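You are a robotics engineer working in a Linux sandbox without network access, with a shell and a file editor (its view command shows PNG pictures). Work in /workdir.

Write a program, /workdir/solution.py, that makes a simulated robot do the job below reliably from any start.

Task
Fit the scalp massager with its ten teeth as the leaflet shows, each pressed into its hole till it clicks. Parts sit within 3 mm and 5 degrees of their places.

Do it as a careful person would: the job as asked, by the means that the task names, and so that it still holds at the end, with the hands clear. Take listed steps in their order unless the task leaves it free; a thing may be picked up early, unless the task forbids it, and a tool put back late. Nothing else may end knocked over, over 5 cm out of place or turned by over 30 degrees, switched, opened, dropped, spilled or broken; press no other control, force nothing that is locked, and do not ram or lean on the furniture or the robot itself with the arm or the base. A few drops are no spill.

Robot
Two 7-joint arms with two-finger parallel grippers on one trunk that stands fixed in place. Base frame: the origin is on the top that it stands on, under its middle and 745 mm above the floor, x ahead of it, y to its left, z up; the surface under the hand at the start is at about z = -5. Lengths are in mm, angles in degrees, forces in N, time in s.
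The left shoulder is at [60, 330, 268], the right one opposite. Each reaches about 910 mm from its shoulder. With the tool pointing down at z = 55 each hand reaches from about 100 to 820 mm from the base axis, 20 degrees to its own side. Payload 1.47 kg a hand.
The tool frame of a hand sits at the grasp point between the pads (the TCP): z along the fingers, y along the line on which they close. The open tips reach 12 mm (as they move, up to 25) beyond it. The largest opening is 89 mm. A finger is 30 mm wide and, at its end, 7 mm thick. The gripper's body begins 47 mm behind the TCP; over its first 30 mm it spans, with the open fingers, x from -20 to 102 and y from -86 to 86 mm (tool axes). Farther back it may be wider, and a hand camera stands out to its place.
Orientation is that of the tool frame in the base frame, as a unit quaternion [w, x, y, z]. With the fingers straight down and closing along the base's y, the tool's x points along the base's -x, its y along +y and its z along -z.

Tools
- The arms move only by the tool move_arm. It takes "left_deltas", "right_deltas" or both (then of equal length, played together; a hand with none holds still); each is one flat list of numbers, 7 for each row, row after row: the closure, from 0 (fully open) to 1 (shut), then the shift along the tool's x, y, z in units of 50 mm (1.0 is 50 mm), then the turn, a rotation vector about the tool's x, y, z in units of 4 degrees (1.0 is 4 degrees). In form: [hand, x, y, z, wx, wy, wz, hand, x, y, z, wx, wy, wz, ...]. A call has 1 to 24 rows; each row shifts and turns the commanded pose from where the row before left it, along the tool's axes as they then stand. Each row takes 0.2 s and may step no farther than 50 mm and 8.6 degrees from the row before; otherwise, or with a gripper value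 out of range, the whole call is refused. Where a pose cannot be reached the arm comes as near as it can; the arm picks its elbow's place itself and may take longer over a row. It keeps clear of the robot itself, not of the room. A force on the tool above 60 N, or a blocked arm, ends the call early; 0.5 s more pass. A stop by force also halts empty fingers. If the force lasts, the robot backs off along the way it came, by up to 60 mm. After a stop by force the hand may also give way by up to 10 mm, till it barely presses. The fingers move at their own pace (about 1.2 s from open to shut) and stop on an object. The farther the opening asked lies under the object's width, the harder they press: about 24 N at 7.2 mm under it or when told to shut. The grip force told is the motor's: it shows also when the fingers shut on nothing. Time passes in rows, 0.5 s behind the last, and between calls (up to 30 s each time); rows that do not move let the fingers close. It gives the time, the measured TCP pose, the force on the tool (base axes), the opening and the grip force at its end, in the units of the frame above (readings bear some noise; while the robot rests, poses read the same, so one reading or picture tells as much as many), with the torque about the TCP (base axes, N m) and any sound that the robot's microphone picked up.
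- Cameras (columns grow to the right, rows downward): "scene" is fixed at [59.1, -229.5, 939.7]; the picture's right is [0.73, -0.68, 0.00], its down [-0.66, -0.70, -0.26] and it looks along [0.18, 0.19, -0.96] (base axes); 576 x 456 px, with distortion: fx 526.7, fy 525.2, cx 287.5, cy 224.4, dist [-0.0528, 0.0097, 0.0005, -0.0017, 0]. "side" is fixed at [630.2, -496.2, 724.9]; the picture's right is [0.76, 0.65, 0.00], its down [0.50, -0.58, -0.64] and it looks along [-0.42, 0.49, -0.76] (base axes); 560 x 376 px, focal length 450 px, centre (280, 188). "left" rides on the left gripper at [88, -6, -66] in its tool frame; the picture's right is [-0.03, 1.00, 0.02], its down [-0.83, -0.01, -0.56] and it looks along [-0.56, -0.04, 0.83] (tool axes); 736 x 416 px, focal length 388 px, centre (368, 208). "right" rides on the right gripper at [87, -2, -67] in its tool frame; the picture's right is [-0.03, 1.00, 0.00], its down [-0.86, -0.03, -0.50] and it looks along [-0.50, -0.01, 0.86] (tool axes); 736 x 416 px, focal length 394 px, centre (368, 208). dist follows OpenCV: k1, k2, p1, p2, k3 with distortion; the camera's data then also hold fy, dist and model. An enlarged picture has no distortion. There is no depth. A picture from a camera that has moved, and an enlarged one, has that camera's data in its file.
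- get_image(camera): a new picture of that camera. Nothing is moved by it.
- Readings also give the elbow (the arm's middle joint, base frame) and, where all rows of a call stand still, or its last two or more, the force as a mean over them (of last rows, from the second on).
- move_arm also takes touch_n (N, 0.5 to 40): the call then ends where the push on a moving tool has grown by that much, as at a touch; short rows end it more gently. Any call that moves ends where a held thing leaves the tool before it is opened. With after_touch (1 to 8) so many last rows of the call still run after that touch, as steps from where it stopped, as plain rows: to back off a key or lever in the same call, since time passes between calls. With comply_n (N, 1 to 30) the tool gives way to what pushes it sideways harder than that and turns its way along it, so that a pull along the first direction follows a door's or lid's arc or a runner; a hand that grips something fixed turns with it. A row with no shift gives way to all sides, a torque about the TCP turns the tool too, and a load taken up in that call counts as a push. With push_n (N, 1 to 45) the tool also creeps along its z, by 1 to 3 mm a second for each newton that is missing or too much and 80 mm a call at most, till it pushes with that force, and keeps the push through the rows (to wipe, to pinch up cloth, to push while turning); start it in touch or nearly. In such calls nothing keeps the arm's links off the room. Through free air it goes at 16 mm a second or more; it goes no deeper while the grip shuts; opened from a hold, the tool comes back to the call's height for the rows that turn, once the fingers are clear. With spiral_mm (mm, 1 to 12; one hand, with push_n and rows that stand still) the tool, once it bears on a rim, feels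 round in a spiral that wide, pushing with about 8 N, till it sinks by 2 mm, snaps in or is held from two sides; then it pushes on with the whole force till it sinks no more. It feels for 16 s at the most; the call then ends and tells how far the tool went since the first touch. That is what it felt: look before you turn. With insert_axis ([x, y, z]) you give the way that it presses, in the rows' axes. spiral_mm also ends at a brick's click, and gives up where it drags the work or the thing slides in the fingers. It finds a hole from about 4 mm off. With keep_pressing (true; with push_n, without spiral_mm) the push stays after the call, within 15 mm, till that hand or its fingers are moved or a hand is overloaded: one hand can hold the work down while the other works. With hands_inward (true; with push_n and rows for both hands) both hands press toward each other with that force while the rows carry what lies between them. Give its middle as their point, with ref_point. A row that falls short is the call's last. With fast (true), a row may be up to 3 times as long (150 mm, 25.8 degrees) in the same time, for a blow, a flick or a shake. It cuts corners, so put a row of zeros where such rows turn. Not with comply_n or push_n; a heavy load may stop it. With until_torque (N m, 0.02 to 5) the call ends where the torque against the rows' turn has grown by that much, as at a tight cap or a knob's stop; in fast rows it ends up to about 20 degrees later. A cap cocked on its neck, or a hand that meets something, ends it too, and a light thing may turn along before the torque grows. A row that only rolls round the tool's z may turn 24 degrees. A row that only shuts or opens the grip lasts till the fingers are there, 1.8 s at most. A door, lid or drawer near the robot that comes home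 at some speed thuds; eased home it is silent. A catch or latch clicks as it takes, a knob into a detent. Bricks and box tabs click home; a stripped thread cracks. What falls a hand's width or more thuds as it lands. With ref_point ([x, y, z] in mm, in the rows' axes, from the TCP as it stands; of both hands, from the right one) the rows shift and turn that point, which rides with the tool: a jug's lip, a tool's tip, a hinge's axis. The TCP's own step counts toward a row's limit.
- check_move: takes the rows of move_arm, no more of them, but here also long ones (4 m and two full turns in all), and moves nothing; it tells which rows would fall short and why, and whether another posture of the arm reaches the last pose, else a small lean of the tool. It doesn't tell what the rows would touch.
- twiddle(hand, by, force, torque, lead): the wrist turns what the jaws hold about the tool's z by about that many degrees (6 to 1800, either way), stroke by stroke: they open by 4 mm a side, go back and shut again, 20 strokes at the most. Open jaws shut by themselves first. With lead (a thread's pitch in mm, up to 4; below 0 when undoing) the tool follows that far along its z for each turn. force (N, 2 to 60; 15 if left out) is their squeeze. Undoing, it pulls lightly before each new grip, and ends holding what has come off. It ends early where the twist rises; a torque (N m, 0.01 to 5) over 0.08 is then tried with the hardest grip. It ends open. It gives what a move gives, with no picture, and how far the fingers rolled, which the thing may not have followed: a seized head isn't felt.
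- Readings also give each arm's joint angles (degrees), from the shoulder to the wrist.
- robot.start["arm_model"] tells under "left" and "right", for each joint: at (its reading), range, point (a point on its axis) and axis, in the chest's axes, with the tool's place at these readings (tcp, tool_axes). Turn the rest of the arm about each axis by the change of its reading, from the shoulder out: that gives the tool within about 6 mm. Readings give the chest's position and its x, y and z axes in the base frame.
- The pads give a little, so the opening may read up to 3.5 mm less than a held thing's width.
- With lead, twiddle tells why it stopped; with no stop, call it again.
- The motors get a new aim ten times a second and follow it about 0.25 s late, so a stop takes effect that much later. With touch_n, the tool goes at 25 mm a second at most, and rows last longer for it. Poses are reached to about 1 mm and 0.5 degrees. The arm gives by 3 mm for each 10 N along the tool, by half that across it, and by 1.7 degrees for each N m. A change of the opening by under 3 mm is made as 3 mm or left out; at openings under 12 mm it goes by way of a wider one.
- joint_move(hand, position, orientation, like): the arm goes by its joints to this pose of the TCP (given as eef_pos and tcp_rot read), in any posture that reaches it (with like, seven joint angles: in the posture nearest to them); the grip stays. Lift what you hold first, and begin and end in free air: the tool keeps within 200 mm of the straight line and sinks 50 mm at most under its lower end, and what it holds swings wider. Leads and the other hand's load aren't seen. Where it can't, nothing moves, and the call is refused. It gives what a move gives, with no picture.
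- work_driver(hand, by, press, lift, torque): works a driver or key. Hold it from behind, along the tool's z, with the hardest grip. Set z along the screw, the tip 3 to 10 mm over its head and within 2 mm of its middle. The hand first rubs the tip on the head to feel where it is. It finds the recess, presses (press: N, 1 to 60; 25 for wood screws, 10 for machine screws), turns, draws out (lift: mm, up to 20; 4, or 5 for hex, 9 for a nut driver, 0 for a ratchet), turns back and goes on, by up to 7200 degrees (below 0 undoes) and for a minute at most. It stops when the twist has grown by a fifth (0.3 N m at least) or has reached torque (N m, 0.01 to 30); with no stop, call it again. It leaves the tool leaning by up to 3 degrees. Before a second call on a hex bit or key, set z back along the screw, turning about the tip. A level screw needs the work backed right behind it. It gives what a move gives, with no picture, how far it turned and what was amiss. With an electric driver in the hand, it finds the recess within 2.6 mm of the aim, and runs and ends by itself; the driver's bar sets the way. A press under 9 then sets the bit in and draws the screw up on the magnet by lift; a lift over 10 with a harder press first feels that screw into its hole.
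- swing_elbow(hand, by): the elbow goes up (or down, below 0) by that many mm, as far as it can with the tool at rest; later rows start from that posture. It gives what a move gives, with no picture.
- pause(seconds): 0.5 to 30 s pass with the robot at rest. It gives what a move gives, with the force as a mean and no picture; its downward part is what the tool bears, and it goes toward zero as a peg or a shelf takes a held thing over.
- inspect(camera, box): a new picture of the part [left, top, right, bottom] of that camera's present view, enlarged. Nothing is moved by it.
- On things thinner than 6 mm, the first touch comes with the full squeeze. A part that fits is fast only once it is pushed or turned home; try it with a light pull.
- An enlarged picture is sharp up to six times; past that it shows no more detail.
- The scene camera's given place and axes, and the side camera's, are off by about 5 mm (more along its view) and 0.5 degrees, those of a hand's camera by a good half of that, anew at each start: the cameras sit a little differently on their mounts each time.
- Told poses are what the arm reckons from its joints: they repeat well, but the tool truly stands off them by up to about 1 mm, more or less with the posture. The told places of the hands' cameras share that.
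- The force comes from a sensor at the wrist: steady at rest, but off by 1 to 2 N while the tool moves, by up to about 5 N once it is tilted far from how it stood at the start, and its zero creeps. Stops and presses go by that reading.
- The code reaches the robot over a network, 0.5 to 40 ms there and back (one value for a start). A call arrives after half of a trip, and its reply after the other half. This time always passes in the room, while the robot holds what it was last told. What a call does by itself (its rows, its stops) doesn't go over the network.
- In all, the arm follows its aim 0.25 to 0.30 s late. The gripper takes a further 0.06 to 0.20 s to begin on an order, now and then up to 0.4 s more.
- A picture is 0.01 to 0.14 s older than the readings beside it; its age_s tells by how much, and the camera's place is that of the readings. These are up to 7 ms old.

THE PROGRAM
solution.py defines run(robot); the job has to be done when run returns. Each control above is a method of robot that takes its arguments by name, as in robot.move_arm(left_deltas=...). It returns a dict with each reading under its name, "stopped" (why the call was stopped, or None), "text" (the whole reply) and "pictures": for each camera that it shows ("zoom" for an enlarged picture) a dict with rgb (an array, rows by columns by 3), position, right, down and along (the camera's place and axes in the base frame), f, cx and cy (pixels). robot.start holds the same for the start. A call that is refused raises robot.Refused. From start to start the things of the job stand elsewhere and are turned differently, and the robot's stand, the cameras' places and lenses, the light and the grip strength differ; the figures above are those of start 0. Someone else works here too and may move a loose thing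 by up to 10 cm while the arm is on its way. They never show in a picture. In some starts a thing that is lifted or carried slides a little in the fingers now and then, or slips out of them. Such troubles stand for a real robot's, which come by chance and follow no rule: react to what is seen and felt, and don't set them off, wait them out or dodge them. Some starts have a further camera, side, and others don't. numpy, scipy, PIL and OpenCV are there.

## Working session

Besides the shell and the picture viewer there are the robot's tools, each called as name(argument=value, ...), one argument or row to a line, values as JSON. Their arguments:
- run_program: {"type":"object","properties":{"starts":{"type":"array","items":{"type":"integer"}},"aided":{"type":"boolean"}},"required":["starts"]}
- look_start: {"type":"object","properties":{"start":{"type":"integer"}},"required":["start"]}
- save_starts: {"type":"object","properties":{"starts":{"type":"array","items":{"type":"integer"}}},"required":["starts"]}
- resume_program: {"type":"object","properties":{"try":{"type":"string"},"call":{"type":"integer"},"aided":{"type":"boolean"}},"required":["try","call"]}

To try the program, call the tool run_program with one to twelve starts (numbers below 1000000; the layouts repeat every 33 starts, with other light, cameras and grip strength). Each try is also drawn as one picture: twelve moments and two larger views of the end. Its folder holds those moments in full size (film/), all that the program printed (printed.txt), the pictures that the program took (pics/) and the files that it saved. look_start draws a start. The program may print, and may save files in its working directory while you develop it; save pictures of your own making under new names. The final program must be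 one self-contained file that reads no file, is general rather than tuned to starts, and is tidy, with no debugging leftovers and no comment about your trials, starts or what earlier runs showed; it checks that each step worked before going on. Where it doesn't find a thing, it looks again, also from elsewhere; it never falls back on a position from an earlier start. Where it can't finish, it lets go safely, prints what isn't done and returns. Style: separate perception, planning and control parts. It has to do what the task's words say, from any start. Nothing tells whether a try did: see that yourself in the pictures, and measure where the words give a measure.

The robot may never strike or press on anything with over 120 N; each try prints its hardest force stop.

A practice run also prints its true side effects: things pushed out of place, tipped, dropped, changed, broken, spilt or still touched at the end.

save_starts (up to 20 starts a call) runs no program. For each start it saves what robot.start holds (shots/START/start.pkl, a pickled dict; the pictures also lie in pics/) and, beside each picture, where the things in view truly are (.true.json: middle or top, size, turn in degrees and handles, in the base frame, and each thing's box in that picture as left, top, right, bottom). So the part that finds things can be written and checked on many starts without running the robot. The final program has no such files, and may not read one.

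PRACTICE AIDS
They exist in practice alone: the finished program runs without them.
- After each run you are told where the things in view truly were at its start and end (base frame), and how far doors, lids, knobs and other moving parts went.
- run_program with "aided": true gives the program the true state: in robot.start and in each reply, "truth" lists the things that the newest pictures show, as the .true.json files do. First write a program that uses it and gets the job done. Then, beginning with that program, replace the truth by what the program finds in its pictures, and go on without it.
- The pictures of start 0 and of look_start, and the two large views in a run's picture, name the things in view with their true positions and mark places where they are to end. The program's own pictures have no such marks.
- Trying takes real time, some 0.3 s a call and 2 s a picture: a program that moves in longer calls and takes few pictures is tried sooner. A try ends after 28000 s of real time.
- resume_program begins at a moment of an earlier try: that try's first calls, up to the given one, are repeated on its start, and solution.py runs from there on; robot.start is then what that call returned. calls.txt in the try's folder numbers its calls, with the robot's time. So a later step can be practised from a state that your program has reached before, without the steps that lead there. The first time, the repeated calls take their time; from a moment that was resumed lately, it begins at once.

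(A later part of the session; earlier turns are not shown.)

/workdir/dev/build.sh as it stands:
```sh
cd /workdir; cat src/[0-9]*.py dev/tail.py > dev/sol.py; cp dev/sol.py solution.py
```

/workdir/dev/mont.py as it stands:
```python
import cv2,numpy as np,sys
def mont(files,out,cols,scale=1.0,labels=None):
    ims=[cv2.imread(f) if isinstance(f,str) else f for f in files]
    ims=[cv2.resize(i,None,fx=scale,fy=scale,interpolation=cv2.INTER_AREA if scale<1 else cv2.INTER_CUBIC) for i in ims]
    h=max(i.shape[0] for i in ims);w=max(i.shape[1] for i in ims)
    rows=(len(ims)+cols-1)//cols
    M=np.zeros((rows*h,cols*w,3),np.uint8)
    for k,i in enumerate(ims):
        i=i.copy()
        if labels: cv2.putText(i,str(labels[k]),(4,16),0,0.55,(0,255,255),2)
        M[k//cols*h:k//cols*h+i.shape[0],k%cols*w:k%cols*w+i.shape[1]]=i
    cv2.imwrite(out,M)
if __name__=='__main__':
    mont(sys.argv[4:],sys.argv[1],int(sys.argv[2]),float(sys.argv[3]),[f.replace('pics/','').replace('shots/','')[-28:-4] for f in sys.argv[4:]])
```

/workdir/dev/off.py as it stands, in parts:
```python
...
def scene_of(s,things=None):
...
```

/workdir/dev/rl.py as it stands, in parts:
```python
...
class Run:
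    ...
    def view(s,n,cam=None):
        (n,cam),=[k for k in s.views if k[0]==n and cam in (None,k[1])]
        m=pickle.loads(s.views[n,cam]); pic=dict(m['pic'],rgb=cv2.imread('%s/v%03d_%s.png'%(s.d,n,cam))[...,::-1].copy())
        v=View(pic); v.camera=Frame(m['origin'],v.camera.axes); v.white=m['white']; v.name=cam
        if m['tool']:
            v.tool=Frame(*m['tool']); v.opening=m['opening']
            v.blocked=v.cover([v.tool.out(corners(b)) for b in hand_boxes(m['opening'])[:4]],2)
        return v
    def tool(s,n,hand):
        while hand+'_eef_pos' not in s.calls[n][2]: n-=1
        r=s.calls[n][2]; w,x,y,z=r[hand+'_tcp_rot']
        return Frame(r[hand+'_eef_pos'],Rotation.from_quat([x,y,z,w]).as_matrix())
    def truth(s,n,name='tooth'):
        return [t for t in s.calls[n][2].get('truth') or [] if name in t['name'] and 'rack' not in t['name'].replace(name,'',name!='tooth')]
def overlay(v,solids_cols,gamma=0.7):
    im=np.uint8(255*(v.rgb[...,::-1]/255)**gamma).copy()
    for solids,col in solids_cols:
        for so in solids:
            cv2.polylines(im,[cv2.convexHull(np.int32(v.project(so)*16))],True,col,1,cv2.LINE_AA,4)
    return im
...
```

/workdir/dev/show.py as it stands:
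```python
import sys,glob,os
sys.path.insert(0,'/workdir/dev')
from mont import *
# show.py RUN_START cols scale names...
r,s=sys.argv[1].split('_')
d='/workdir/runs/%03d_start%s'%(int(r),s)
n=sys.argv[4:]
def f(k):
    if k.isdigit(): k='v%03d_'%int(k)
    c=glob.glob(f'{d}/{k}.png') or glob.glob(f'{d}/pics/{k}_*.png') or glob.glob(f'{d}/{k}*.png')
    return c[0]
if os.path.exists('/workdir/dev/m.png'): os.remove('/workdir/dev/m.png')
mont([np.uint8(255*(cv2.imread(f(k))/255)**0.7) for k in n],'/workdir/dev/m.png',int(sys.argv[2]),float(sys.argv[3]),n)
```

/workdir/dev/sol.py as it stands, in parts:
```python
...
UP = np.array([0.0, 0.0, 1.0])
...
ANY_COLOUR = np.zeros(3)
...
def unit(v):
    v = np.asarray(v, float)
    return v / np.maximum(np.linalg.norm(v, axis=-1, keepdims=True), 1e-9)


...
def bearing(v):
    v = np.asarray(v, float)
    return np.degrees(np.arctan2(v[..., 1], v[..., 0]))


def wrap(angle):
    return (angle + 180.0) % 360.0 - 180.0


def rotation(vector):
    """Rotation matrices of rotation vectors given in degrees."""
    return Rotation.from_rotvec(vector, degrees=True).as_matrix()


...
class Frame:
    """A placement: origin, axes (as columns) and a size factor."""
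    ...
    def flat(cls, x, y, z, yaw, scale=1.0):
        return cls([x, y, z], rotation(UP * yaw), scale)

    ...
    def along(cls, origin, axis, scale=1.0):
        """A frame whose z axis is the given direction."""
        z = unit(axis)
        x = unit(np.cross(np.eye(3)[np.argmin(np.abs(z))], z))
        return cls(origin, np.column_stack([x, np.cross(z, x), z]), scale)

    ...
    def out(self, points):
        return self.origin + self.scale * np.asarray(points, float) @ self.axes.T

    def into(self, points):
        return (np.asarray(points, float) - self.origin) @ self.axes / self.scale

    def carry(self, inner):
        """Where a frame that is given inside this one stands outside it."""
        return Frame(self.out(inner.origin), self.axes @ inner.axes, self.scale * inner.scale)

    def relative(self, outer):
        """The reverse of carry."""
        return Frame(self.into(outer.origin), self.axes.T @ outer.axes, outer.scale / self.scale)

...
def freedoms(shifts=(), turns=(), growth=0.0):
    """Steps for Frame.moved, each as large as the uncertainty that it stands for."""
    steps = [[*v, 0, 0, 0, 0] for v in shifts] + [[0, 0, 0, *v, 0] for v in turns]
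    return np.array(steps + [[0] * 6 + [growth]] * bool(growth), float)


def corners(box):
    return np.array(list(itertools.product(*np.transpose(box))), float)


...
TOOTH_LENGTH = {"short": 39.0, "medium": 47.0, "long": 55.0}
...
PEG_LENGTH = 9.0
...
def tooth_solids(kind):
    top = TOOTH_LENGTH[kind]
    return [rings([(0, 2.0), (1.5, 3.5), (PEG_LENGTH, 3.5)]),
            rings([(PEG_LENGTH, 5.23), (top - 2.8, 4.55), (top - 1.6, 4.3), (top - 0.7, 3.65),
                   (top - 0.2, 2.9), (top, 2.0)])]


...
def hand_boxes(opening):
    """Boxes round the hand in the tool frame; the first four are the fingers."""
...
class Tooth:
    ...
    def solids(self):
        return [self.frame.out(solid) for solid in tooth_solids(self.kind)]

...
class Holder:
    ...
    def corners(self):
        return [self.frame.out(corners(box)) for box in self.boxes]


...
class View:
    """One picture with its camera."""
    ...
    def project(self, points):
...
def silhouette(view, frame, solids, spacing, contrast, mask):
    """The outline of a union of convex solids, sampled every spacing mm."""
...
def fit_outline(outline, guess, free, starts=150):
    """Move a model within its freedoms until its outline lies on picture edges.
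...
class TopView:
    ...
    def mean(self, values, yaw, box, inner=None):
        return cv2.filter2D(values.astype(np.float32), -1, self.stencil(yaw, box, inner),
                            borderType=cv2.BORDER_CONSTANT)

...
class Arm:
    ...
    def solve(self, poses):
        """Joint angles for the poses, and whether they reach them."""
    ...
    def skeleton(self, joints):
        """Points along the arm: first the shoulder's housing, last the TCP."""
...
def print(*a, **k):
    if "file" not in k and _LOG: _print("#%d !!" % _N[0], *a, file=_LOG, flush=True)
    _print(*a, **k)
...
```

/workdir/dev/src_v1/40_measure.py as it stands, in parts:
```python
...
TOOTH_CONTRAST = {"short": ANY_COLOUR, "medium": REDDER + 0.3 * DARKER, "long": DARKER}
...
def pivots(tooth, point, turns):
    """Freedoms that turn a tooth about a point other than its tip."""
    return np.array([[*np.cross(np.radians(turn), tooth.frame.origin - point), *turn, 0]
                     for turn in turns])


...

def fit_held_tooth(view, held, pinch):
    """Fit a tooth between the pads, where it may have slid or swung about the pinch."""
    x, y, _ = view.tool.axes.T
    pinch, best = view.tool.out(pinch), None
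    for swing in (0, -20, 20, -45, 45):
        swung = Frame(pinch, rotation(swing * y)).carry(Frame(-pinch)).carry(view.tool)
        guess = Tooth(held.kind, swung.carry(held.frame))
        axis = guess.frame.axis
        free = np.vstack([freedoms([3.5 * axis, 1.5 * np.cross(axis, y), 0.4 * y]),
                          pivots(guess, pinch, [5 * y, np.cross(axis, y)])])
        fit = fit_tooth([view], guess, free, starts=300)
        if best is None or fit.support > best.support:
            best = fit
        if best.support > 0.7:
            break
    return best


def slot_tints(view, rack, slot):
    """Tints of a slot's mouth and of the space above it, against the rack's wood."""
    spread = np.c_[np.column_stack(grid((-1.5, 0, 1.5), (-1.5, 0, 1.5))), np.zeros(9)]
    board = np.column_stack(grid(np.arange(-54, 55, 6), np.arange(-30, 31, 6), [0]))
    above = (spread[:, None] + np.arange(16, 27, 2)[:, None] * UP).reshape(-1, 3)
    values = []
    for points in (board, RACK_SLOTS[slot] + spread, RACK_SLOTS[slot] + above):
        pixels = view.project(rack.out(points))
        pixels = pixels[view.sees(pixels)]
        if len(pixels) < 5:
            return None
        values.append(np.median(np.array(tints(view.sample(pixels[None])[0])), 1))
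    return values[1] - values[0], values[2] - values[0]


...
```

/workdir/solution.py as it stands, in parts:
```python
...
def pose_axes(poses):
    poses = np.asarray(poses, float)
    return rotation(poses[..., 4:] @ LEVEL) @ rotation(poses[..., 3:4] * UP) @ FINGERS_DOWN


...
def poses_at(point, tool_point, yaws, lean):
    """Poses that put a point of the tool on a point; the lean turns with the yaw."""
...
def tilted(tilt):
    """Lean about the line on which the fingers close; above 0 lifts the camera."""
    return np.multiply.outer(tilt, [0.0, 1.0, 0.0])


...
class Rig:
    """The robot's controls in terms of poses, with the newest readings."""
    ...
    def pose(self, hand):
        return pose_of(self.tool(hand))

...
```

View /workdir/dev/m.png

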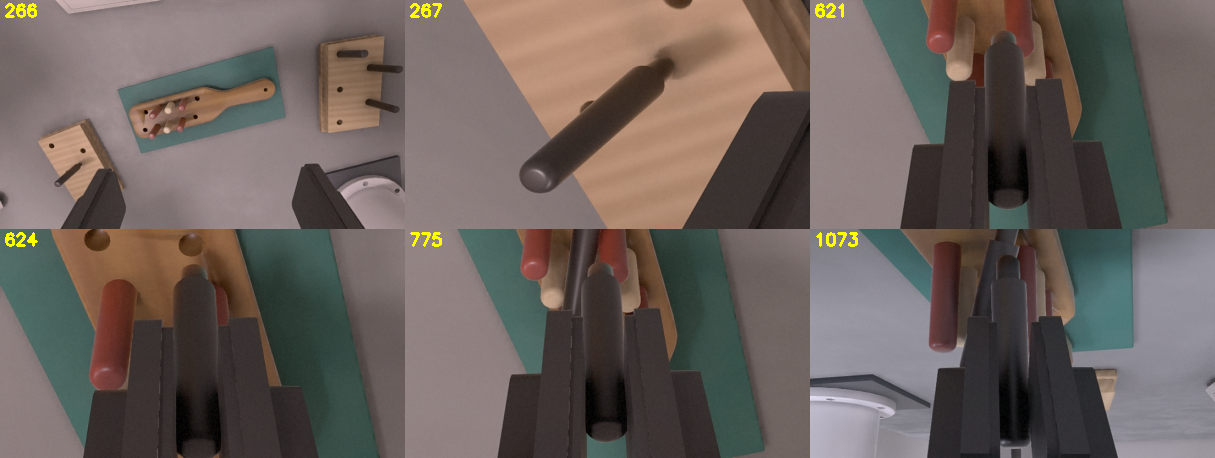

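```bash
cd /workdir/dev; cat > t7.py <<'EOF'
from rl import *
ims=[]
for run,n,kind,k,tip,ax in (('12_0',621,'long',1.01,(-5.5,0.44,66.2),(0,0,-1)),('12_0',775,'long',1.01,(-5.4,-0.27,66.4),(0,0,-1)),('12_1',78,'short',0.96,(2.55,-0.31,45.87),(-0.5,0,-0.866)),('12_0',160,'medium',1.01,(4.4,-0.26,57.5),(0,0,-1))):
    R=Run(run); v=R.view(n)
    t=Tooth(kind,v.tool.carry(Frame.along(tip,ax,k)))
    im=overlay(v,[(t.solids(),(0,255,0)),([v.tool.out(corners(b)) for b in hand_boxes(v.opening)[:2]],(255,255,0))],0.55)
    c=int(v.project(t.middle)[0]); ims.append(im[:,c-110:c+110])
    print(v.tool.into(v.camera.origin),v.opening)
cv2.imwrite('m.png',cv2.resize(np.hstack(ims),None,fx=1.6,fy=1.6,interpolation=cv2.INTER_CUBIC))
EOF
python t7.py
```

```text
[ 87.7  -1.1 -65.3] 9.2
[ 87.8  -1.1 -65.6] 9.2
[ 84.6   4.6 -69.6] 9.2
[ 87.7  -1.1 -65.3] 9.2
```

View /workdir/dev/m.png

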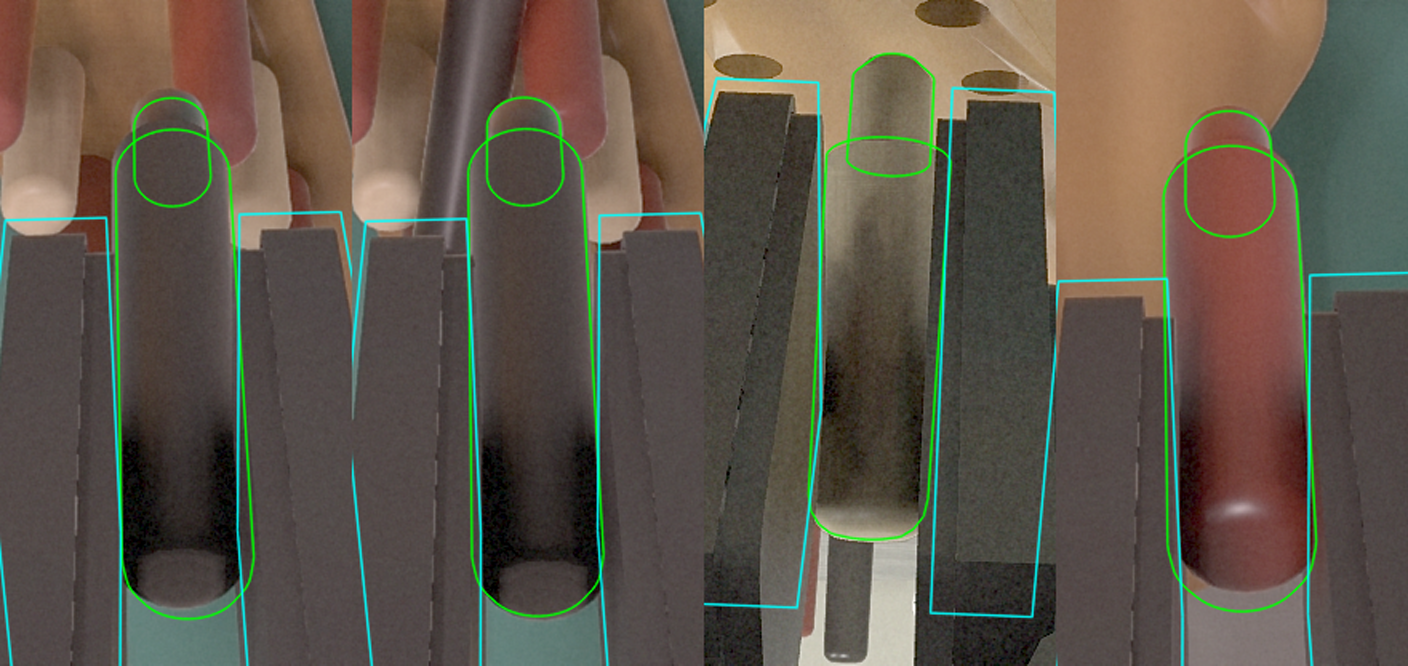

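```bash
cd /workdir/dev; cat > t8.py <<'EOF'
from rl import *
R=Run('12_2'); v=R.view(0,'right'); m=R.tool(0,'right').relative(v.camera); v.camera=R.tool(13,'right').carry(m)
W=Frame.flat(251.7,104.9,0,-114.8)
def back(u,w,z=-7.8):
    p=(np.array([u-640,w-619])/(640/736)-v.centre)/v.focal; d=v.camera.axes@np.r_[p,1]; return v.camera.origin+d*(z-v.camera.origin[2])/d[2]
for u in ((822,902),(900,863),(1030,797),(645,780),(700,855),(745,915),(743,726)): print(u,back(*u),W.into(back(*u)))
im=cv2.imread(R.d+'/film.png')[619:981,640:]; g=cv2.cvtColor(im,cv2.COLOR_BGR2GRAY)
cv2.imwrite('m.png',cv2.resize(cv2.createCLAHE(6,(2,2)).apply(g),None,fx=1.3,fy=1.3))
sc,P,st=scene_of(2); a=P.arms['right']
print(W.into(a.skeleton(np.array([R.calls[13][2]['right_joint angles']]))[0])[[0,4,8,10,12,16,20]])
print(R.calls[13][2]['text'][:300])
EOF
python t8.py
```

```text
(822, 902) [ 299.7 -618.2   -7.8] [636.3 346.9  -7.8]
(900, 863) [ 375.1 -500.2   -7.8] [497.5 365.8  -7.8]
(1030, 797) [ 485.4 -325.1   -7.8] [292.3 392.5  -7.8]
(645, 780) [  56.8 -511.4   -7.8] [641.3  81.6  -7.8]
(700, 855) [ 129.3 -599.4   -7.8] [690.7 184.3  -7.8]
(745, 915) [ 205.4 -689.6   -7.8] [740.7 291.2  -7.8]
(743, 726) [ 140.1 -395.5   -7.8] [501.1 108.6  -7.8]
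[[ 528.5   53.9  267.8]
 [ 475.3    8.4  267.8]
 [ 578.2 -106.3  522.5]
 [ 472.4   33.1  536.8]
 [ 366.6  172.5  551.1]
 [ 317.3  226.5  451.9]
 [ 312.4  216.5  302.5]]
time: 18.7
left_eef_pos: [335.8, 495.0, 344.7]
left_tcp_rot: [-0.002, 0.0, 1.0, 0.0]
left_contact_force: [-0.2, 0.2, 0.1]
left_wrist_torque: [-0.03, -0.02, 0.01]
left_grip_width: 88.8
left_grasp_force: 0.3
left_joint angles: [-56.2, -32.4, 18.4, 125.6, 9.7, 85.7, 138.6]
left_elbow: [10.2, 224.9, 542
```

View /workdir/dev/m.png

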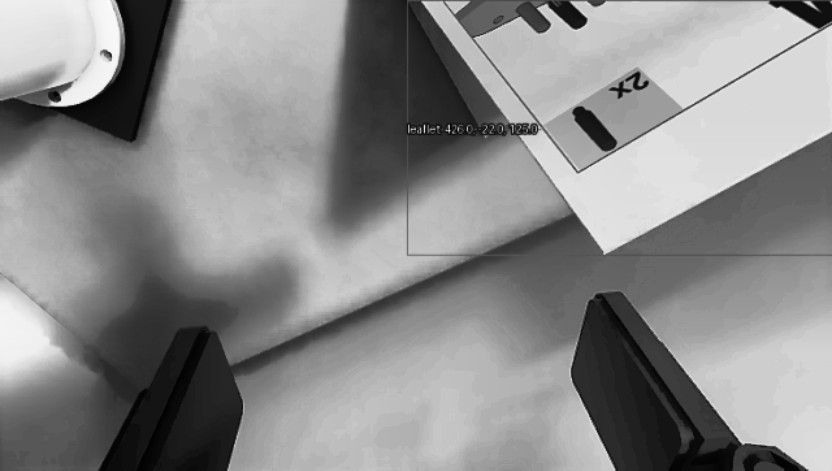

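```bash
cd /workdir; cat src/[0-9]*.py > solution.py; cat >> solution.py <<'EOF'
def note(*a): pass
def run(robot):
    rig=Rig(robot)
    p=rig.pose('left'); print(p)
    for i,(pos,yaw,tilt) in enumerate((((330,330,470),-100,-60),((330,330,470),-100,-105),((330,330,470),-125,-115),((330,330,470),-60,-115))):
        g=poses_at(np.array(pos,float),np.zeros(3),yaw,tilted(tilt))[0]
        x,y,z,w=Rotation.from_matrix(pose_axes(g)).as_quat()
        try: rig.reading=robot.joint_move(hand='left',position=list(map(float,g[:3])),orientation=[w,x,y,z])
        except Exception as e: print(str(e)[:100]); continue
        r=robot.get_image(camera='left'); pic=r['pictures']['left']
        cv2.imwrite('look%d.png'%i,pic['rgb'][...,::-1])
        import pickle; pickle.dump(pic,open('look%d.pkl'%i,'wb'))
EOF
grep -B3 -A1 stopped runs/011_start2/log.txt | cut -c1-200 | head -8; cd dev; python -c "
from rl import *
R=Run('11_2')
for n,c in enumerate(R.calls):
    if c[2].get('stopped') and 'blocked' in c[2]['stopped']: r=c[2]; print(n,r['right_elbow'],r['right_eef_pos'],r['right_joint angles'])
R=Run('12_2')
for n,c in enumerate(R.calls):
    r=c[2]
    if c[0] in('move_arm','start'): print(n,r['right_elbow'],r['right_eef_pos'],r['right_joint angles'],len(c[1].get('right_deltas',[]))//7)
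"
```

```text
#18 fingers left 0.93 [2.7 0.522 -1.9]
#19 rack [335.7 285.3 11.6] [empty long medium empty long] [0.519 0.427 0.583]
#19 option Option right 0.41 [146.6 -111.8 223.1 330.0 15.0 26.0] None  
#21   stopped stopped in row 13 (right hand): the arm was blocked (upper arm on something outside); the commanded pose is now the measured one
#21 Traceback (most recent call last):
--
    rig.follow(hand, path)
    ~~~~~~~~~~^^^^^^^^^^^^
21 [-27.2, -480.0, 510.2] [142.2, -98.4, 210.8] [57.7, -45.7, -7.3, 159.0, 19.6, 71.0, -88.5]
0 [164.1, -228.9, 528.0] [455.0, 82.2, 254.0] [42.2, 19.0, 4.9, 88.3, -1.6, 72.8, -132.8] 0
2 [124.0, -268.0, 551.9] [288.6, 69.7, 165.4] [38.6, 7.2, 9.3, 121.6, 32.1, 62.2, -120.2] 9
5 [144.1, -219.8, 532.0] [282.8, 129.6, 103.8] [48.1, 17.7, 11.3, 117.3, 16.5, 46.9, -102.7] 4
8 [129.0, -260.0, 549.0] [300.3, 75.9, 92.9] [38.3, 9.3, 13.2, 134.6, 48.8, 35.0, -109.4] 7
13 [-87.0, -374.9, 523.0] [317.1, -269.3, 302.3] [15.7, -41.3, -4.1, 139.3, 1.1, 83.8, -108.0] 13
```

resume_program(
  try="012_start2",
  call=13,
)

```text
start 2: the program crashed; ended at 19 s after 0 calls; force stops 0; side effects: none; picture: runs/013_start2/film.png
truly, at the start (base frame, mm): long wooden tooth middle [93.0, -30.0, 30.0], turned 29.0 degrees; medium wooden tooth middle [91.0, -77.0, 26.0], turned -95.0 degrees; short wooden tooth middle [370.0, 325.0, -3.0], turned -101.0 degrees; medium wooden tooth middle [133.0, -57.0, 26.0], turned -175.0 degrees; long wooden tooth middle [348.0, 301.0, 30.0], turned -6.0 degrees; long wooden tooth middle [173.0, -84.0, 30.0], turned 63.0 degrees; medium wooden tooth middle [388.0, 274.0, 26.0], turned -65.0 degrees; short wooden tooth middle [412.0, 211.0, -3.0], turned 47.0 degrees; medium wooden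 tooth middle [131.0, -104.0, 26.0], turned 157.0 degrees; long wooden tooth middle [345.0, 255.0, 30.0], turned 107.0 degrees; leaflet middle [426.0, -22.0, 125.0], turned -119.0 degrees; wooden massager back middle [252.0, 105.0, 5.0], turned -115.0 degrees; green rubber mat middle [251.0, 104.0, -5.0], turned -115.0 degrees; tooth rack middle [337.0, 285.0, 2.0], turned -125.0 degrees; orange rice basket middle [464.0, 655.0, 14.0], turned -121.0 degrees; muslin middle [542.0, 470.0, 14.0], its own corners [[573.0, 379.0, -7.0], [620.0, 485.0, -6.0], [533.0, 542.0, -7.0], [440.0, 390.0, -7.0]], 21% lying open
truly, at the end (base frame, mm): long wooden tooth middle [93.0, -30.0, 30.0], turned 29.0 degrees; medium wooden tooth middle [91.0, -77.0, 26.0], turned -95.0 degrees; short wooden tooth middle [370.0, 325.0, -3.0], turned -101.0 degrees; medium wooden tooth middle [133.0, -57.0, 26.0], turned -175.0 degrees; long wooden tooth middle [348.0, 301.0, 30.0], turned -6.0 degrees; long wooden tooth middle [173.0, -84.0, 30.0], turned 63.0 degrees; medium wooden tooth middle [388.0, 274.0, 26.0], turned -65.0 degrees; short wooden tooth middle [412.0, 211.0, -3.0], turned 47.0 degrees; medium wooden tooth middle [131.0, -104.0, 26.0], turned 157.0 degrees; long wooden tooth middle [345.0, 255.0, 30.0], turned 107.0 degrees; leaflet middle [426.0, -22.0, 125.0], turned -119.0 degrees; orange rice basket middle [464.0, 655.0, 14.0], turned -121.0 degrees; muslin middle [542.0, 470.0, 14.0], its own corners [[573.0, 379.0, -7.0], [620.0, 485.0, -6.0], [533.0, 542.0, -7.0], [440.0, 390.0, -7.0]], 21% lying open; tooth rack middle [337.0, 285.0, 2.0], turned -125.0 degrees; tooth rack middle [122.0, -74.0, 2.0], turned -124.0 degrees
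Traceback (most recent call last):
  File "solution.py", line 2123, in run
    rig=Rig(robot)
  File "solution.py", line 1388, in __init__
    self.mounts = {hand: self.tool(hand).relative(self.lenses[hand].camera) for hand in HANDS}
                                                  ~~~~~~~~~~~^^^^^^
KeyError: 'left'
```

```bash
cd /workdir; python - <<'EOF'
s=open('solution.py').read()
s=s.replace("    rig=Rig(robot)\n    p=rig.pose('left'); print(p)\n","").replace("rig.reading=robot.joint_move","robot.joint_move")
open('solution.py','w').write(s)
EOF
```

```text
(no output)
```

resume_program(
  try="012_start2",
  call=13,
)

```text
start 2: the program ran to its end; ended at 25 s after 8 calls; force stops 0; side effects: none; picture: runs/014_start2/film.png
truly, at the start (base frame, mm): long wooden tooth middle [93.0, -30.0, 30.0], turned 29.0 degrees; medium wooden tooth middle [91.0, -77.0, 26.0], turned -95.0 degrees; short wooden tooth middle [370.0, 325.0, -3.0], turned -101.0 degrees; medium wooden tooth middle [133.0, -57.0, 26.0], turned -175.0 degrees; long wooden tooth middle [348.0, 301.0, 30.0], turned -6.0 degrees; long wooden tooth middle [173.0, -84.0, 30.0], turned 63.0 degrees; medium wooden tooth middle [388.0, 274.0, 26.0], turned -65.0 degrees; short wooden tooth middle [412.0, 211.0, -3.0], turned 47.0 degrees; medium wooden tooth middle [131.0, -104.0, 26.0], turned 157.0 degrees; long wooden tooth middle [345.0, 255.0, 30.0], turned 107.0 degrees; leaflet middle [426.0, -22.0, 125.0], turned -119.0 degrees; wooden massager back middle [252.0, 105.0, 5.0], turned -115.0 degrees; green rubber mat middle [251.0, 104.0, -5.0], turned -115.0 degrees; tooth rack middle [337.0, 285.0, 2.0], turned -125.0 degrees; orange rice basket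 middle [464.0, 655.0, 14.0], turned -121.0 degrees; muslin middle [542.0, 470.0, 14.0], its own corners [[573.0, 379.0, -7.0], [620.0, 485.0, -6.0], [533.0, 542.0, -7.0], [440.0, 390.0, -7.0]], 21% lying open
truly, at the end (base frame, mm): long wooden tooth middle [93.0, -30.0, 30.0], turned 29.0 degrees; medium wooden tooth middle [91.0, -77.0, 26.0], turned -95.0 degrees; short wooden tooth middle [370.0, 325.0, -3.0], turned -101.0 degrees; medium wooden tooth middle [133.0, -57.0, 26.0], turned -175.0 degrees; long wooden tooth middle [348.0, 301.0, 30.0], turned -6.0 degrees; long wooden tooth middle [173.0, -84.0, 30.0], turned 63.0 degrees; medium wooden tooth middle [388.0, 274.0, 26.0], turned -65.0 degrees; short wooden tooth middle [412.0, 211.0, -3.0], turned 47.0 degrees; medium wooden tooth middle [131.0, -104.0, 26.0], turned 157.0 degrees; long wooden tooth middle [345.0, 255.0, 30.0], turned 107.0 degrees; leaflet middle [426.0, -22.0, 125.0], turned -119.0 degrees; tooth rack middle [122.0, -74.0, 2.0], turned -124.0 degrees
```

```bash
cd /workdir/dev; ls ../runs/014_start2; python show.py 14_2 2 0.8 $(cd ../runs/014_start2; ls look*.png | sed 's/.png//')
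```

```text
calls.txt
film
film.png
look0.pkl
look0.png
look1.pkl
look1.png
look2.pkl
look2.png
look3.pkl
look3.png
pics
printed.txt
solution.py
```

View /workdir/dev/m.png

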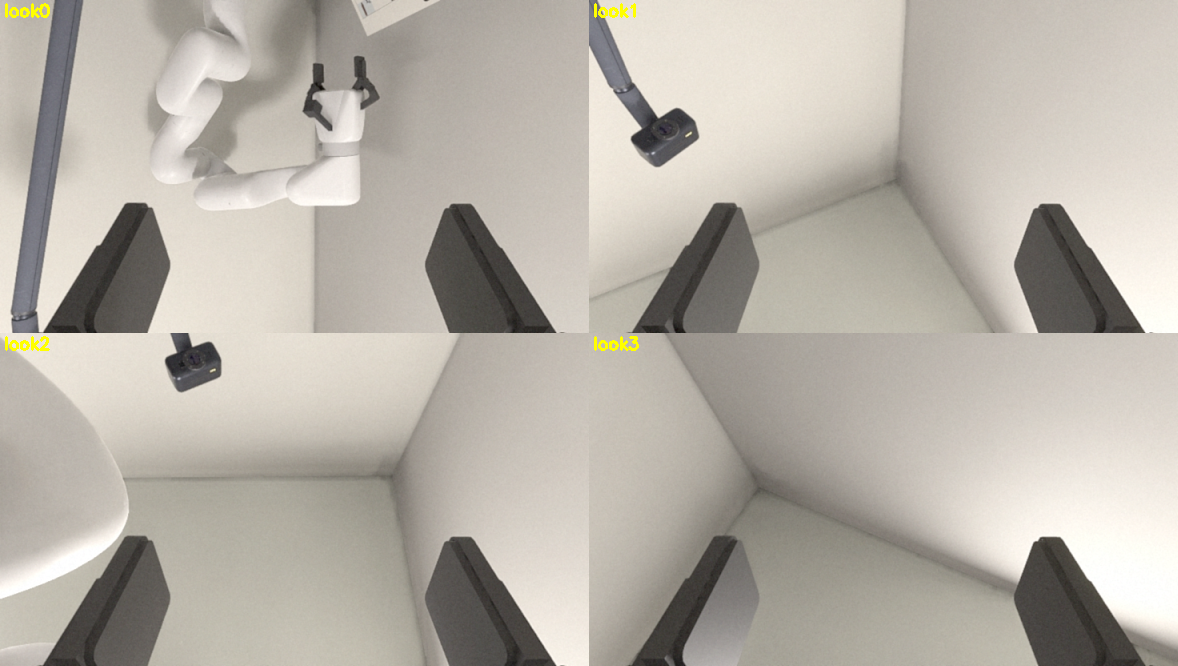

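```bash
cd /workdir/dev; cat > t8.py <<'EOF'
from rl import *
W=Frame.flat(251.7,104.9,0,-114.8)
def ray(i,u,w):
    v=View(pickle.load(open(f'../runs/014_start2/look{i}.pkl','rb'))); p=(np.array([u,w])/0.8-v.centre)/v.focal
    return W.into(v.camera.origin),W.axes.T@v.camera.axes@np.r_[p,1]
o,d=ray(0,315,200); a=np.array([292.3,392.5]); e=unit(np.array([636.3,346.9])-a)
t=np.linalg.solve(np.c_[d[:2],-e],a-o[:2]); c=o[:2]+t[0]*d[:2]; print('corner',c,bearing(e))
# ceiling lines
for (i,p,q) in ((2,(130,477-333),(392,477-333)),(3,(759-589,488-333),(1015-589,594-333))):
    o,d1=ray(i,*p); _,d2=ray(i,*q); print(bearing(d2[:2]/d2[2]-d1[:2]/d1[2]))
for el in ([-87.0, -374.9, 523.0],[-27.2, -480.0, 510.2],[60,-330,0]): print((c-W.into(el)[:2])@e)
for s in list(range(33)):
    sc,P,st=scene_of(s); w=sc.work; a=P.arms['right']
    mu=[t for t in truth(s) if t['name']=='muslin']
    k=[v for k,v in mu[0].items() if 'corner' in k][0] if mu else None
    if mu:
        F=Frame.flat(*np.mean(k,0)[:2],0,bearing(np.array(k[1])-k[3]))
        if s==2: G=F.relative(Frame.flat(*W.out([*c,0]),-114.8+bearing(e))); print('G',G.origin,G.yaw)
G0=G
for s in list(range(33)):
    sc,P,st=scene_of(s); w=sc.work
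    mu=[t for t in truth(s) if t['name']=='muslin']
    if mu:
        k=[v for k,v in mu[0].items() if 'corner' in k][0]
        F=Frame.flat(*np.mean(k,0)[:2],0,bearing(np.array(k[1])-k[3])).carry(G0)
        print(s,'corner in work',w.into(F.origin)[:2].round(),'dyaw %.0f'%wrap(F.yaw-w.yaw),'yaw %.0f'%F.yaw,'Rshoulder',F.into([60,-330,0])[:2].round(),'elbow',F.into(st['right_elbow'])[:1].round())
    else: print(s,'-',w.into([60,-330,0])[:2].round())
EOF
python t8.py
```

```text
corner [774.3 328.6] -7.550999425544953
79.54422803907069
168.70848656210902
137.8560633627807
81.06831852858622
254.44731203995212
G [1010.9  681.7    0. ] 15.540270170675605
0 corner in work [608. 523.] dyaw 10 yaw -81 Rshoulder [-514. -693.] elbow [-372.]
1 corner in work [685. 389.] dyaw -0 yaw -118 Rshoulder [-362. -391.] elbow [-304.]
2 corner in work [773. 331.] dyaw -7 yaw -122 Rshoulder [-254. -357.] elbow [-396.]
3 corner in work [677. 482.] dyaw 3 yaw -80 Rshoulder [-520. -694.] elbow [-429.]
4 corner in work [658. 502.] dyaw 5 yaw -83 Rshoulder [-265. -651.] elbow [-327.]
5 - [ 230. -237.]
6 corner in work [676. 483.] dyaw 3 yaw -79 Rshoulder [-512. -693.] elbow [-408.]
7 corner in work [621. 526.] dyaw 8 yaw -93 Rshoulder [-240. -585.] elbow [-312.]
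8 corner in work [679. 478.] dyaw 3 yaw -124 Rshoulder [-263. -334.] elbow [-358.]
9 - [ 192. -273.]
10 corner in work [751. 314.] dyaw -8 yaw -96 Rshoulder [-368. -469.] elbow [-442.]
11 - [ 228. -229.]
12 corner in work [671. 492.] dyaw 4 yaw -78 Rshoulder [-512. -697.] elbow [-380.]
13 corner in work [698. 406.] dyaw -1 yaw -99 Rshoulder [-215. -552.] elbow [-289.]
14 corner in work [675. 449.] dyaw 3 yaw -100 Rshoulder [-242. -603.] elbow [-209.]
15 corner in work [652. 506.] dyaw 5 yaw -83 Rshoulder [-188. -701.] elbow [-264.]
16 corner in work [572. 593.] dyaw 15 yaw -79 Rshoulder [-222. -708.] elbow [-298.]
17 corner in work [665. 447.] dyaw 1 yaw -99 Rshoulder [-261. -476.] elbow [-261.]
18 - [496. -58.]
19 corner in work [695. 427.] dyaw 1 yaw -91 Rshoulder [-263. -627.] elbow [-310.]
20 - [ 124. -279.]
21 corner in work [602. 552.] dyaw 11 yaw -100 Rshoulder [-240. -523.] elbow [-229.]
22 - [ 513. -220.]
23 corner in work [675. 487.] dyaw 3 yaw -99 Rshoulder [-353. -464.] elbow [-356.]
24 - [ 175. -146.]
25 corner in work [678. 481.] dyaw 3 yaw -94 Rshoulder [-339. -474.] elbow [-441.]
26 corner in work [677. 482.] dyaw 3 yaw -95 Rshoulder [-244. -562.] elbow [-295.]
27 corner in work [656. 476.] dyaw 5 yaw -79 Rshoulder [-179. -705.] elbow [-226.]
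28 corner in work [655. 505.] dyaw 4 yaw -92 Rshoulder [-225. -569.] elbow [-300.]
29 corner in work [716. 404.] dyaw -2 yaw -44 Rshoulder [-976. -691.] elbow [-1023.]
30 corner in work [640. 476.] dyaw 4 yaw -93 Rshoulder [-205. -655.] elbow [-271.]
31 - [ 239. -278.]
32 - [ 153. -182.]
```

```bash
cd /workdir/dev; cat > t8.py <<'EOF'
from rl import *
G0=Frame.flat(1010.9,681.7,0,15.54-3.3)
rows=[]
for s in list(range(33))+[35,36,37,38,39,43,48,49,50,51,56,58,60,61,62]:
    sc,P,st=scene_of(s); w=sc.work
    mu=[t for t in truth(s) if t['name']=='muslin']
    if mu and sc.leaflet:
        k=[v for k,v in mu[0].items() if 'corner' in k][0]
        F=Frame.flat(*np.mean(k,0)[:2],0,bearing(np.array(k[1])-k[3])).carry(G0)
        r=[k.frame.origin for k in sc.racks]
        rows.append([wrap(x-F.yaw) for x in (w.yaw,sc.leaflet.yaw,bearing(r[1]-r[0]),bearing(sc.leaflet.out([0,150,0])-w.origin)-90)]+[*F.into(w.origin)[:2],*F.into((r[0]+r[1]+w.origin)/3)[:2],*F.into(sc.leaflet.out([0,150,0]))[:2]])
rows=np.array(rows); print(len(rows)); 
for f in (np.mean,np.std,np.min,np.max): print(f(rows,0))
for wts in ((1,1,0),(1,1,1),(1,1,2)):
    e=rows[:,:3]@wts/sum(wts); print(wts,e.mean().round(1),e.std().round(1),e.min().round(1),e.max().round(1))
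a=P.arms['right']; print(a.points,a.axes.round(2),a.reference)
EOF
python t8.py
```

```text
36
[   0.5    5.     0.3    1.8 -672.3 -472.  -670.7 -473.8 -679.6 -250.9]
[ 5.1  8.2  2.1 17.1 11.8 13.9  7.9  7.1 70.8 17.1]
[ -11.9  -14.4   -4.5  -31.  -698.9 -491.  -690.4 -489.5 -798.8 -292.6]
[  11.7   17.7    4.7   32.1 -641.6 -431.5 -656.1 -457.2 -562.3 -218.6]
(1, 1, 0) 2.7 5.4 -10.4 14.7
(1, 1, 1) 1.9 3.9 -8.4 9.9
(1, 1, 2) 1.5 3.3 -7.4 7.5
[[  60.1 -330.   268.1]
 [  60.1 -330.   268.1]
 [  26.8 -220.1  537.7]
 [  71.7 -242.9  552.5]
 [ 362.5 -435.6  512.7]
 [ 362.5 -435.6  512.7]
 [ 423.1 -481.6  415.8]] [[ 0.   0.   1. ]
 [ 1.   0.3  0. ]
 [-0.1  0.4  0.9]
 [ 0.5  0.8 -0.3]
 [ 0.8 -0.6 -0.3]
 [ 0.6  0.8 -0. ]
 [ 0.  -0.  -1. ]] [-73.1 -23.1  43.8 126.6  16.6  71.2 142.8]
```

```bash
cd /workdir && python - <<'EOF'
p='src/40_measure.py'; s=open(p).read()
a=s.index('def fit_held_tooth('); b=s.index('def slot_tints(')
s=s[:a]+'''def fit_held_tooth(view, held, pinch):
    """Fit a tooth between the pads; its ends tell if it has slid or swung about the pinch."""
    y, pinch = view.tool.axes[:, 1], view.tool.out(pinch)
    solids, contrast = tooth_solids(held.kind), TOOTH_CONTRAST[held.kind]

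    def outline(frame):
        whole = silhouette(view, frame, solids, 0.3, contrast, view.blocked)
        keep = (np.abs(whole.tangents[:, 2]) < 0.9) | (np.arange(len(whole.points)) % 6 == 0)
        return [replace(whole, points=whole.points[keep], tangents=whole.tangents[keep])]

    best, best_score = None, -np.inf
    for swing, slack, doubt in ((0, 0.7, 0), (0, 3, 0.12), (-18, 3, 0.2), (18, 3, 0.2),
                                (-40, 3, 0.25), (40, 3, 0.25)):
        if best_score > 0.9 - doubt:
            break
        swung = Frame(pinch, rotation(swing * y)).carry(Frame(-pinch)).carry(view.tool)
        guess = Tooth(held.kind, swung.carry(held.frame))
        across = np.cross(guess.frame.axis, y)
        free = np.vstack([freedoms([slack * guess.frame.axis, 0.4 * across, 0.4 * y]),
                          pivots(guess, pinch, [0.7 * slack ** 2 * y, 0.5 * across])])
        fit = fit_outline(outline, guess.frame, free, 200)
        if fit.support - doubt > best_score:
            best, best_score = fit, fit.support - doubt
    return best


'''+s[b:]
open(p,'w').write(s)
EOF
sh dev/build.sh; cd dev; cat > t9.py <<'EOF'
from rl import *
import re
def nums(x): return [np.array(g.split(),float) for g in re.findall(r'\[([-\d. e]+)\]',x)]
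cases=[]
for d in sorted(glob.glob('../runs/01[012]_*')):
    R=Run(d.split('/')[-1].replace('start','')); first=True
    for l in open(d+'/log.txt'):
        if ' measured ' in l and 'stopped' not in l: k=float(l.split(']')[1].split()[1])
        if 'option Pick' in l: pinch=nums(l)[1]
        if ' grip ' in l: first=True
        if ' held [' in l:
            n=int(l.split()[0][1:]); v=R.view(n)
            if first:
                a=nums(l); tip=a[0]-a[1]; L=np.linalg.norm(tip-pinch)/k
                kind='short' if L<33 else 'medium' if L<41.5 else 'long'
                held=Tooth(kind,Frame.along(tip,v.tool.axes.T@UP,k)); first=False
            cases.append((d[8:],n,v,held,pinch))
print(len(cases))
E=[];rng=np.random.default_rng(0)
for d,n,v,held,pinch in cases:
    f=fit_held_tooth(v,held,pinch); g=v.tool.relative(f.frame); e=g.origin-held.frame.origin
    row=[]
    for sl,sw in ((3,0),(-2,6),(1,-10)):
        m=Frame(pinch,rotation([0,sw,0])).carry(Frame(-pinch+sl*held.frame.axis)).carry(g)
        f2=fit_held_tooth(v,Tooth(held.kind,m),pinch); row.append(np.linalg.norm((f2.frame.origin-f.frame.origin)[:2]))
    E.append([*e,f.support,*row])
    if np.linalg.norm(e)>1.5 or max(row)>2: print(d,n,held.kind,e,round(f.support,2),np.array(row))
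E=np.array(E); print(E.mean(0).round(2),E.std(0).round(2),np.median(E,0),E[:,3].min())
EOF
python t9.py
```

```text
Traceback (most recent call last):
  File "/workdir/dev/t9.py", line 14, in <module>
    a=nums(l); tip=a[0]-a[1]; L=np.linalg.norm(tip-pinch)/k
                                                   ^^^^^
NameError: name 'pinch' is not defined
```

```bash
cd /workdir/dev; sed -i "s/if 'option Pick' in l: pinch=nums(l)\[1\]/if 'option' in l and len(nums(l))>1: pinch=nums(l)[1]/; s/01\[012\]_/01[12]_/" t9.py; python t9.py
```

```text
37
012_start0 160 medium [-0.5  0.   1.5] 0.65 [0.1 0.2 0.1]
012_start0 190 medium [ 0.1 -0.2  0.4] 0.5 [4.5 0.8 5.7]
012_start0 621 long [ 0.6 -0.2  0.5] 0.61 [2.8 0.  7.6]
012_start0 624 long [ 0.7 -0.1  0.5] 0.63 [0.1 3.  0.1]
012_start0 775 long [-0.1  0.6 -0.4] 0.57 [2.5 0.6 7.4]
012_start0 778 long [-0.7  0.5 -0.4] 0.5 [0.1 5.7 7.6]
012_start0 1073 long [ 0.2  0.2 -0.3] 0.58 [0.3 0.3 2.8]
012_start0 1080 long [ 1.2 -0.1 -1.1] 0.63 [0.  0.  7.7]
012_start0 1087 long [ 0.2 -0.2  1.1] 0.55 [2.6 2.6 8. ]
012_start0 1279 long [ 1.  -0.  -0.2] 0.69 [3.1 0.2 0.3]
012_start0 1282 long [-0.   0.1  0.3] 0.49 [5.  4.5 7.2]
012_start0 1289 long [0.5 0.5 0.6] 0.51 [13.7 12.2 12. ]
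012_start0 1295 long [ 0.6 -0.1  1.4] 0.57 [17.2  4.4  7.8]
012_start0 1301 long [ 0.5 -0.2  1.3] 0.71 [6.8 4.2 7.5]
012_start0 1307 long [-0.7  0.1  2.5] 0.8 [1.2 3.7 6.9]
012_start0 1314 long [-5.8  0.   3. ] 0.47 [15.9  4.9 15.4]
012_start1 85 short [-0.1 -0.1  0. ] 0.73 [0.2 0.2 2.9]
[-0.1 -0.   0.3  0.7  2.2  1.4  3. ] [1.  0.3 0.8 0.1 4.3 2.5 4.1] [ 0.1 -0.   0.1  0.7  0.2  0.2  0.3] 0.46502403197863845
```

```bash
cd /workdir/dev; sed -n '1,/^print(len(cases))/p' t9.py > heldcases.py; cat > t10.py <<'EOF'
from heldcases import *
fo=sol.fit_outline; L=[]
def spy(*a,**k):
    f=fo(*a,**k); L.append(f); return f
sol.fit_outline=spy
ims=[]
for d,n,v,held,pinch in cases:
    if d=='012_start0' and n in (190,621,775,778,1080):
        L.clear(); f=fit_held_tooth(v,held,pinch); g=v.tool.relative(f.frame); print(n,[round(x.support,2) for x in L])
        sl,sw=1,-10
        m=Frame(pinch,rotation([0,sw,0])).carry(Frame(-pinch+sl*held.frame.axis)).carry(g); L.clear()
        f2=fit_held_tooth(v,Tooth(held.kind,m),pinch); print('  ',[(round(x.support,2),round(np.linalg.norm(x.frame.origin-f.frame.origin))) for x in L])
        im=overlay(v,[(Tooth(held.kind,f2.frame).solids(),(0,255,255))],0.55); c=int(v.project(f.frame.origin)[0]); ims.append(im[:,c-80:c+80])
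cv2.imwrite('m.png',cv2.resize(np.hstack(ims),None,fx=1.4,fy=1.4,interpolation=cv2.INTER_CUBIC))
EOF
python t10.py
```

```text
37
190 [0.5, 0.51, 0.4, 0.35, 0.25, 0.43]
   [(0.44, 6), (0.46, 5), (0.29, 11), (0.51, 1), (0.27, 29), (0.28, 14)]
621 [0.61, 0.61, 0.5, 0.37, 0.28, 0.46]
   [(0.46, 8), (0.51, 6), (0.56, 20), (0.63, 0), (0.33, 45), (0.41, 22)]
775 [0.57, 0.63, 0.54, 0.5, 0.26, 0.53]
   [(0.52, 8), (0.54, 5), (0.54, 19), (0.62, 1), (0.35, 44), (0.53, 19)]
778 [0.5, 0.54, 0.24, 0.34, 0.24, 0.53]
   [(0.35, 8), (0.34, 4), (0.26, 24), (0.49, 8), (0.26, 37), (0.31, 22)]
1080 [0.5, 0.63, 0.44, 0.38, 0.24, 0.34]
   [(0.47, 8), (0.47, 11), (0.45, 14), (0.63, 0), (0.34, 42), (0.36, 23)]
```

View /workdir/dev/m.png

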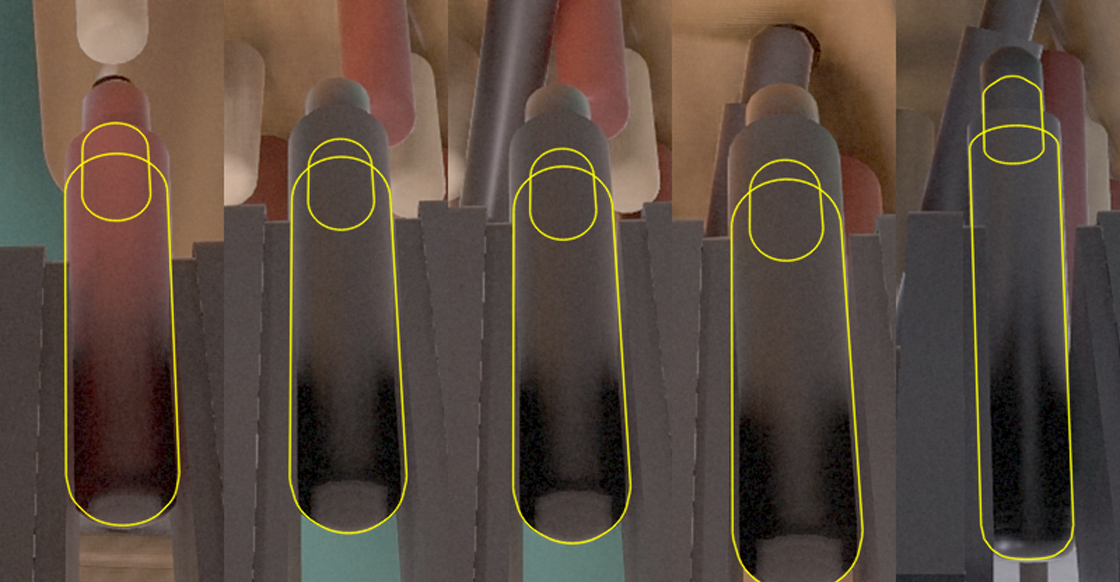

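```bash
cd /workdir && python - <<'EOF'
p='src/40_measure.py'; s=open(p).read()
a=s.index('def fit_held_tooth('); b=s.index('def slot_tints(')
s=s[:a]+'''def fit_held_tooth(view, held, pinch):
    """Fit a tooth between the pads; its ends tell if it has slid or swung about the pinch."""
    y, pinch, solids = view.tool.axes[:, 1], view.tool.out(pinch), tooth_solids(held.kind)

    def outline(frame):
        whole = silhouette(view, frame, solids, 0.3, ANY_COLOUR, view.blocked)
        peg, top = whole.points[:, 2] < PEG_LENGTH + 1, whole.points[:, 2] > TOOTH_LENGTH[held.kind] - 3
        sides = ~peg & ~top & (np.arange(len(peg)) % 8 == 0)
        return [replace(whole, points=whole.points[part], tangents=whole.tangents[part])
                for part in (peg, top, sides)]

    best, best_score = None, 0.0
    for swing, slack in [(0, 0.7)] + [(swing, 2.7) for swing in (0, -8, 8, -17, 17, -28, 28, -42, 42)]:
        trust = 1 / (0.87 + 0.18 * slack + abs(swing) / 40)
        if best_score > 0.85 * trust:
            break
        swung = Frame(pinch, rotation(swing * y)).carry(Frame(-pinch)).carry(view.tool)
        guess = Tooth(held.kind, swung.carry(held.frame))
        across = np.cross(guess.frame.axis, y)
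        free = np.vstack([freedoms([slack * guess.frame.axis, 0.4 * across, 0.4 * y]),
                          pivots(guess, pinch, [0.7 * slack ** 2 * y, 0.5 * across])])
        fit = fit_outline(outline, guess.frame, free, 200)
        score = trust * (fit.parts[0] + 0.1) * (fit.parts[1] + 0.2)
        if score > best_score:
            best, best_score = fit, score
    return best


'''+s[b:]
open(p,'w').write(s)
EOF
sh dev/build.sh; cd dev; time python t9.py
```

```text
37
012_start0 160 medium [-0.5  0.   1.5] 0.9 [0.1 0.2 0.1]
012_start0 190 medium [ 0.5  0.1 -0.1] 0.84 [0.3 0.  5.5]
012_start0 1070 long [ 0.1  0.5 -0.3] 0.78 [0.2 0.3 2.8]
012_start0 1080 long [ 0.5 -0.2 -0.5] 0.69 [0.8 2.  0.8]
012_start0 1087 long [ 0.2 -0.3  1. ] 0.68 [0.  2.6 2.6]
012_start0 1282 long [ 0.  -0.1  0.2] 0.57 [0.3 4.7 7.2]
012_start0 1289 long [-11.   -0.3   0.6] 0.85 [0.4 0.2 0.2]
012_start0 1295 long [ 0.6 -0.1  1.4] 0.68 [ 0.2  4.4 17.3]
012_start0 1301 long [-3.4 -0.4  1.8] 0.7 [12.9  4.5 12.9]
012_start0 1307 long [-21.5  -0.6  -1.4] 0.84 [0.2 0.1 0.1]
012_start0 1314 long [-23.6  -0.2  -2. ] 0.83 [2.  1.4 0.8]
012_start1 85 short [-0.1 -0.1  0. ] 0.79 [0.1 3.1 0.2]
[-1.5 -0.1  0.1  0.8  0.6  0.8  1.5] [5.4 0.3 0.7 0.1 2.1 1.3 3.6] [ 0.1 -0.1  0.   0.8  0.2  0.2  0.2] 0.5661335364765486
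real	0m11.394s
user	0m11.288s
sys	0m0.284s
```

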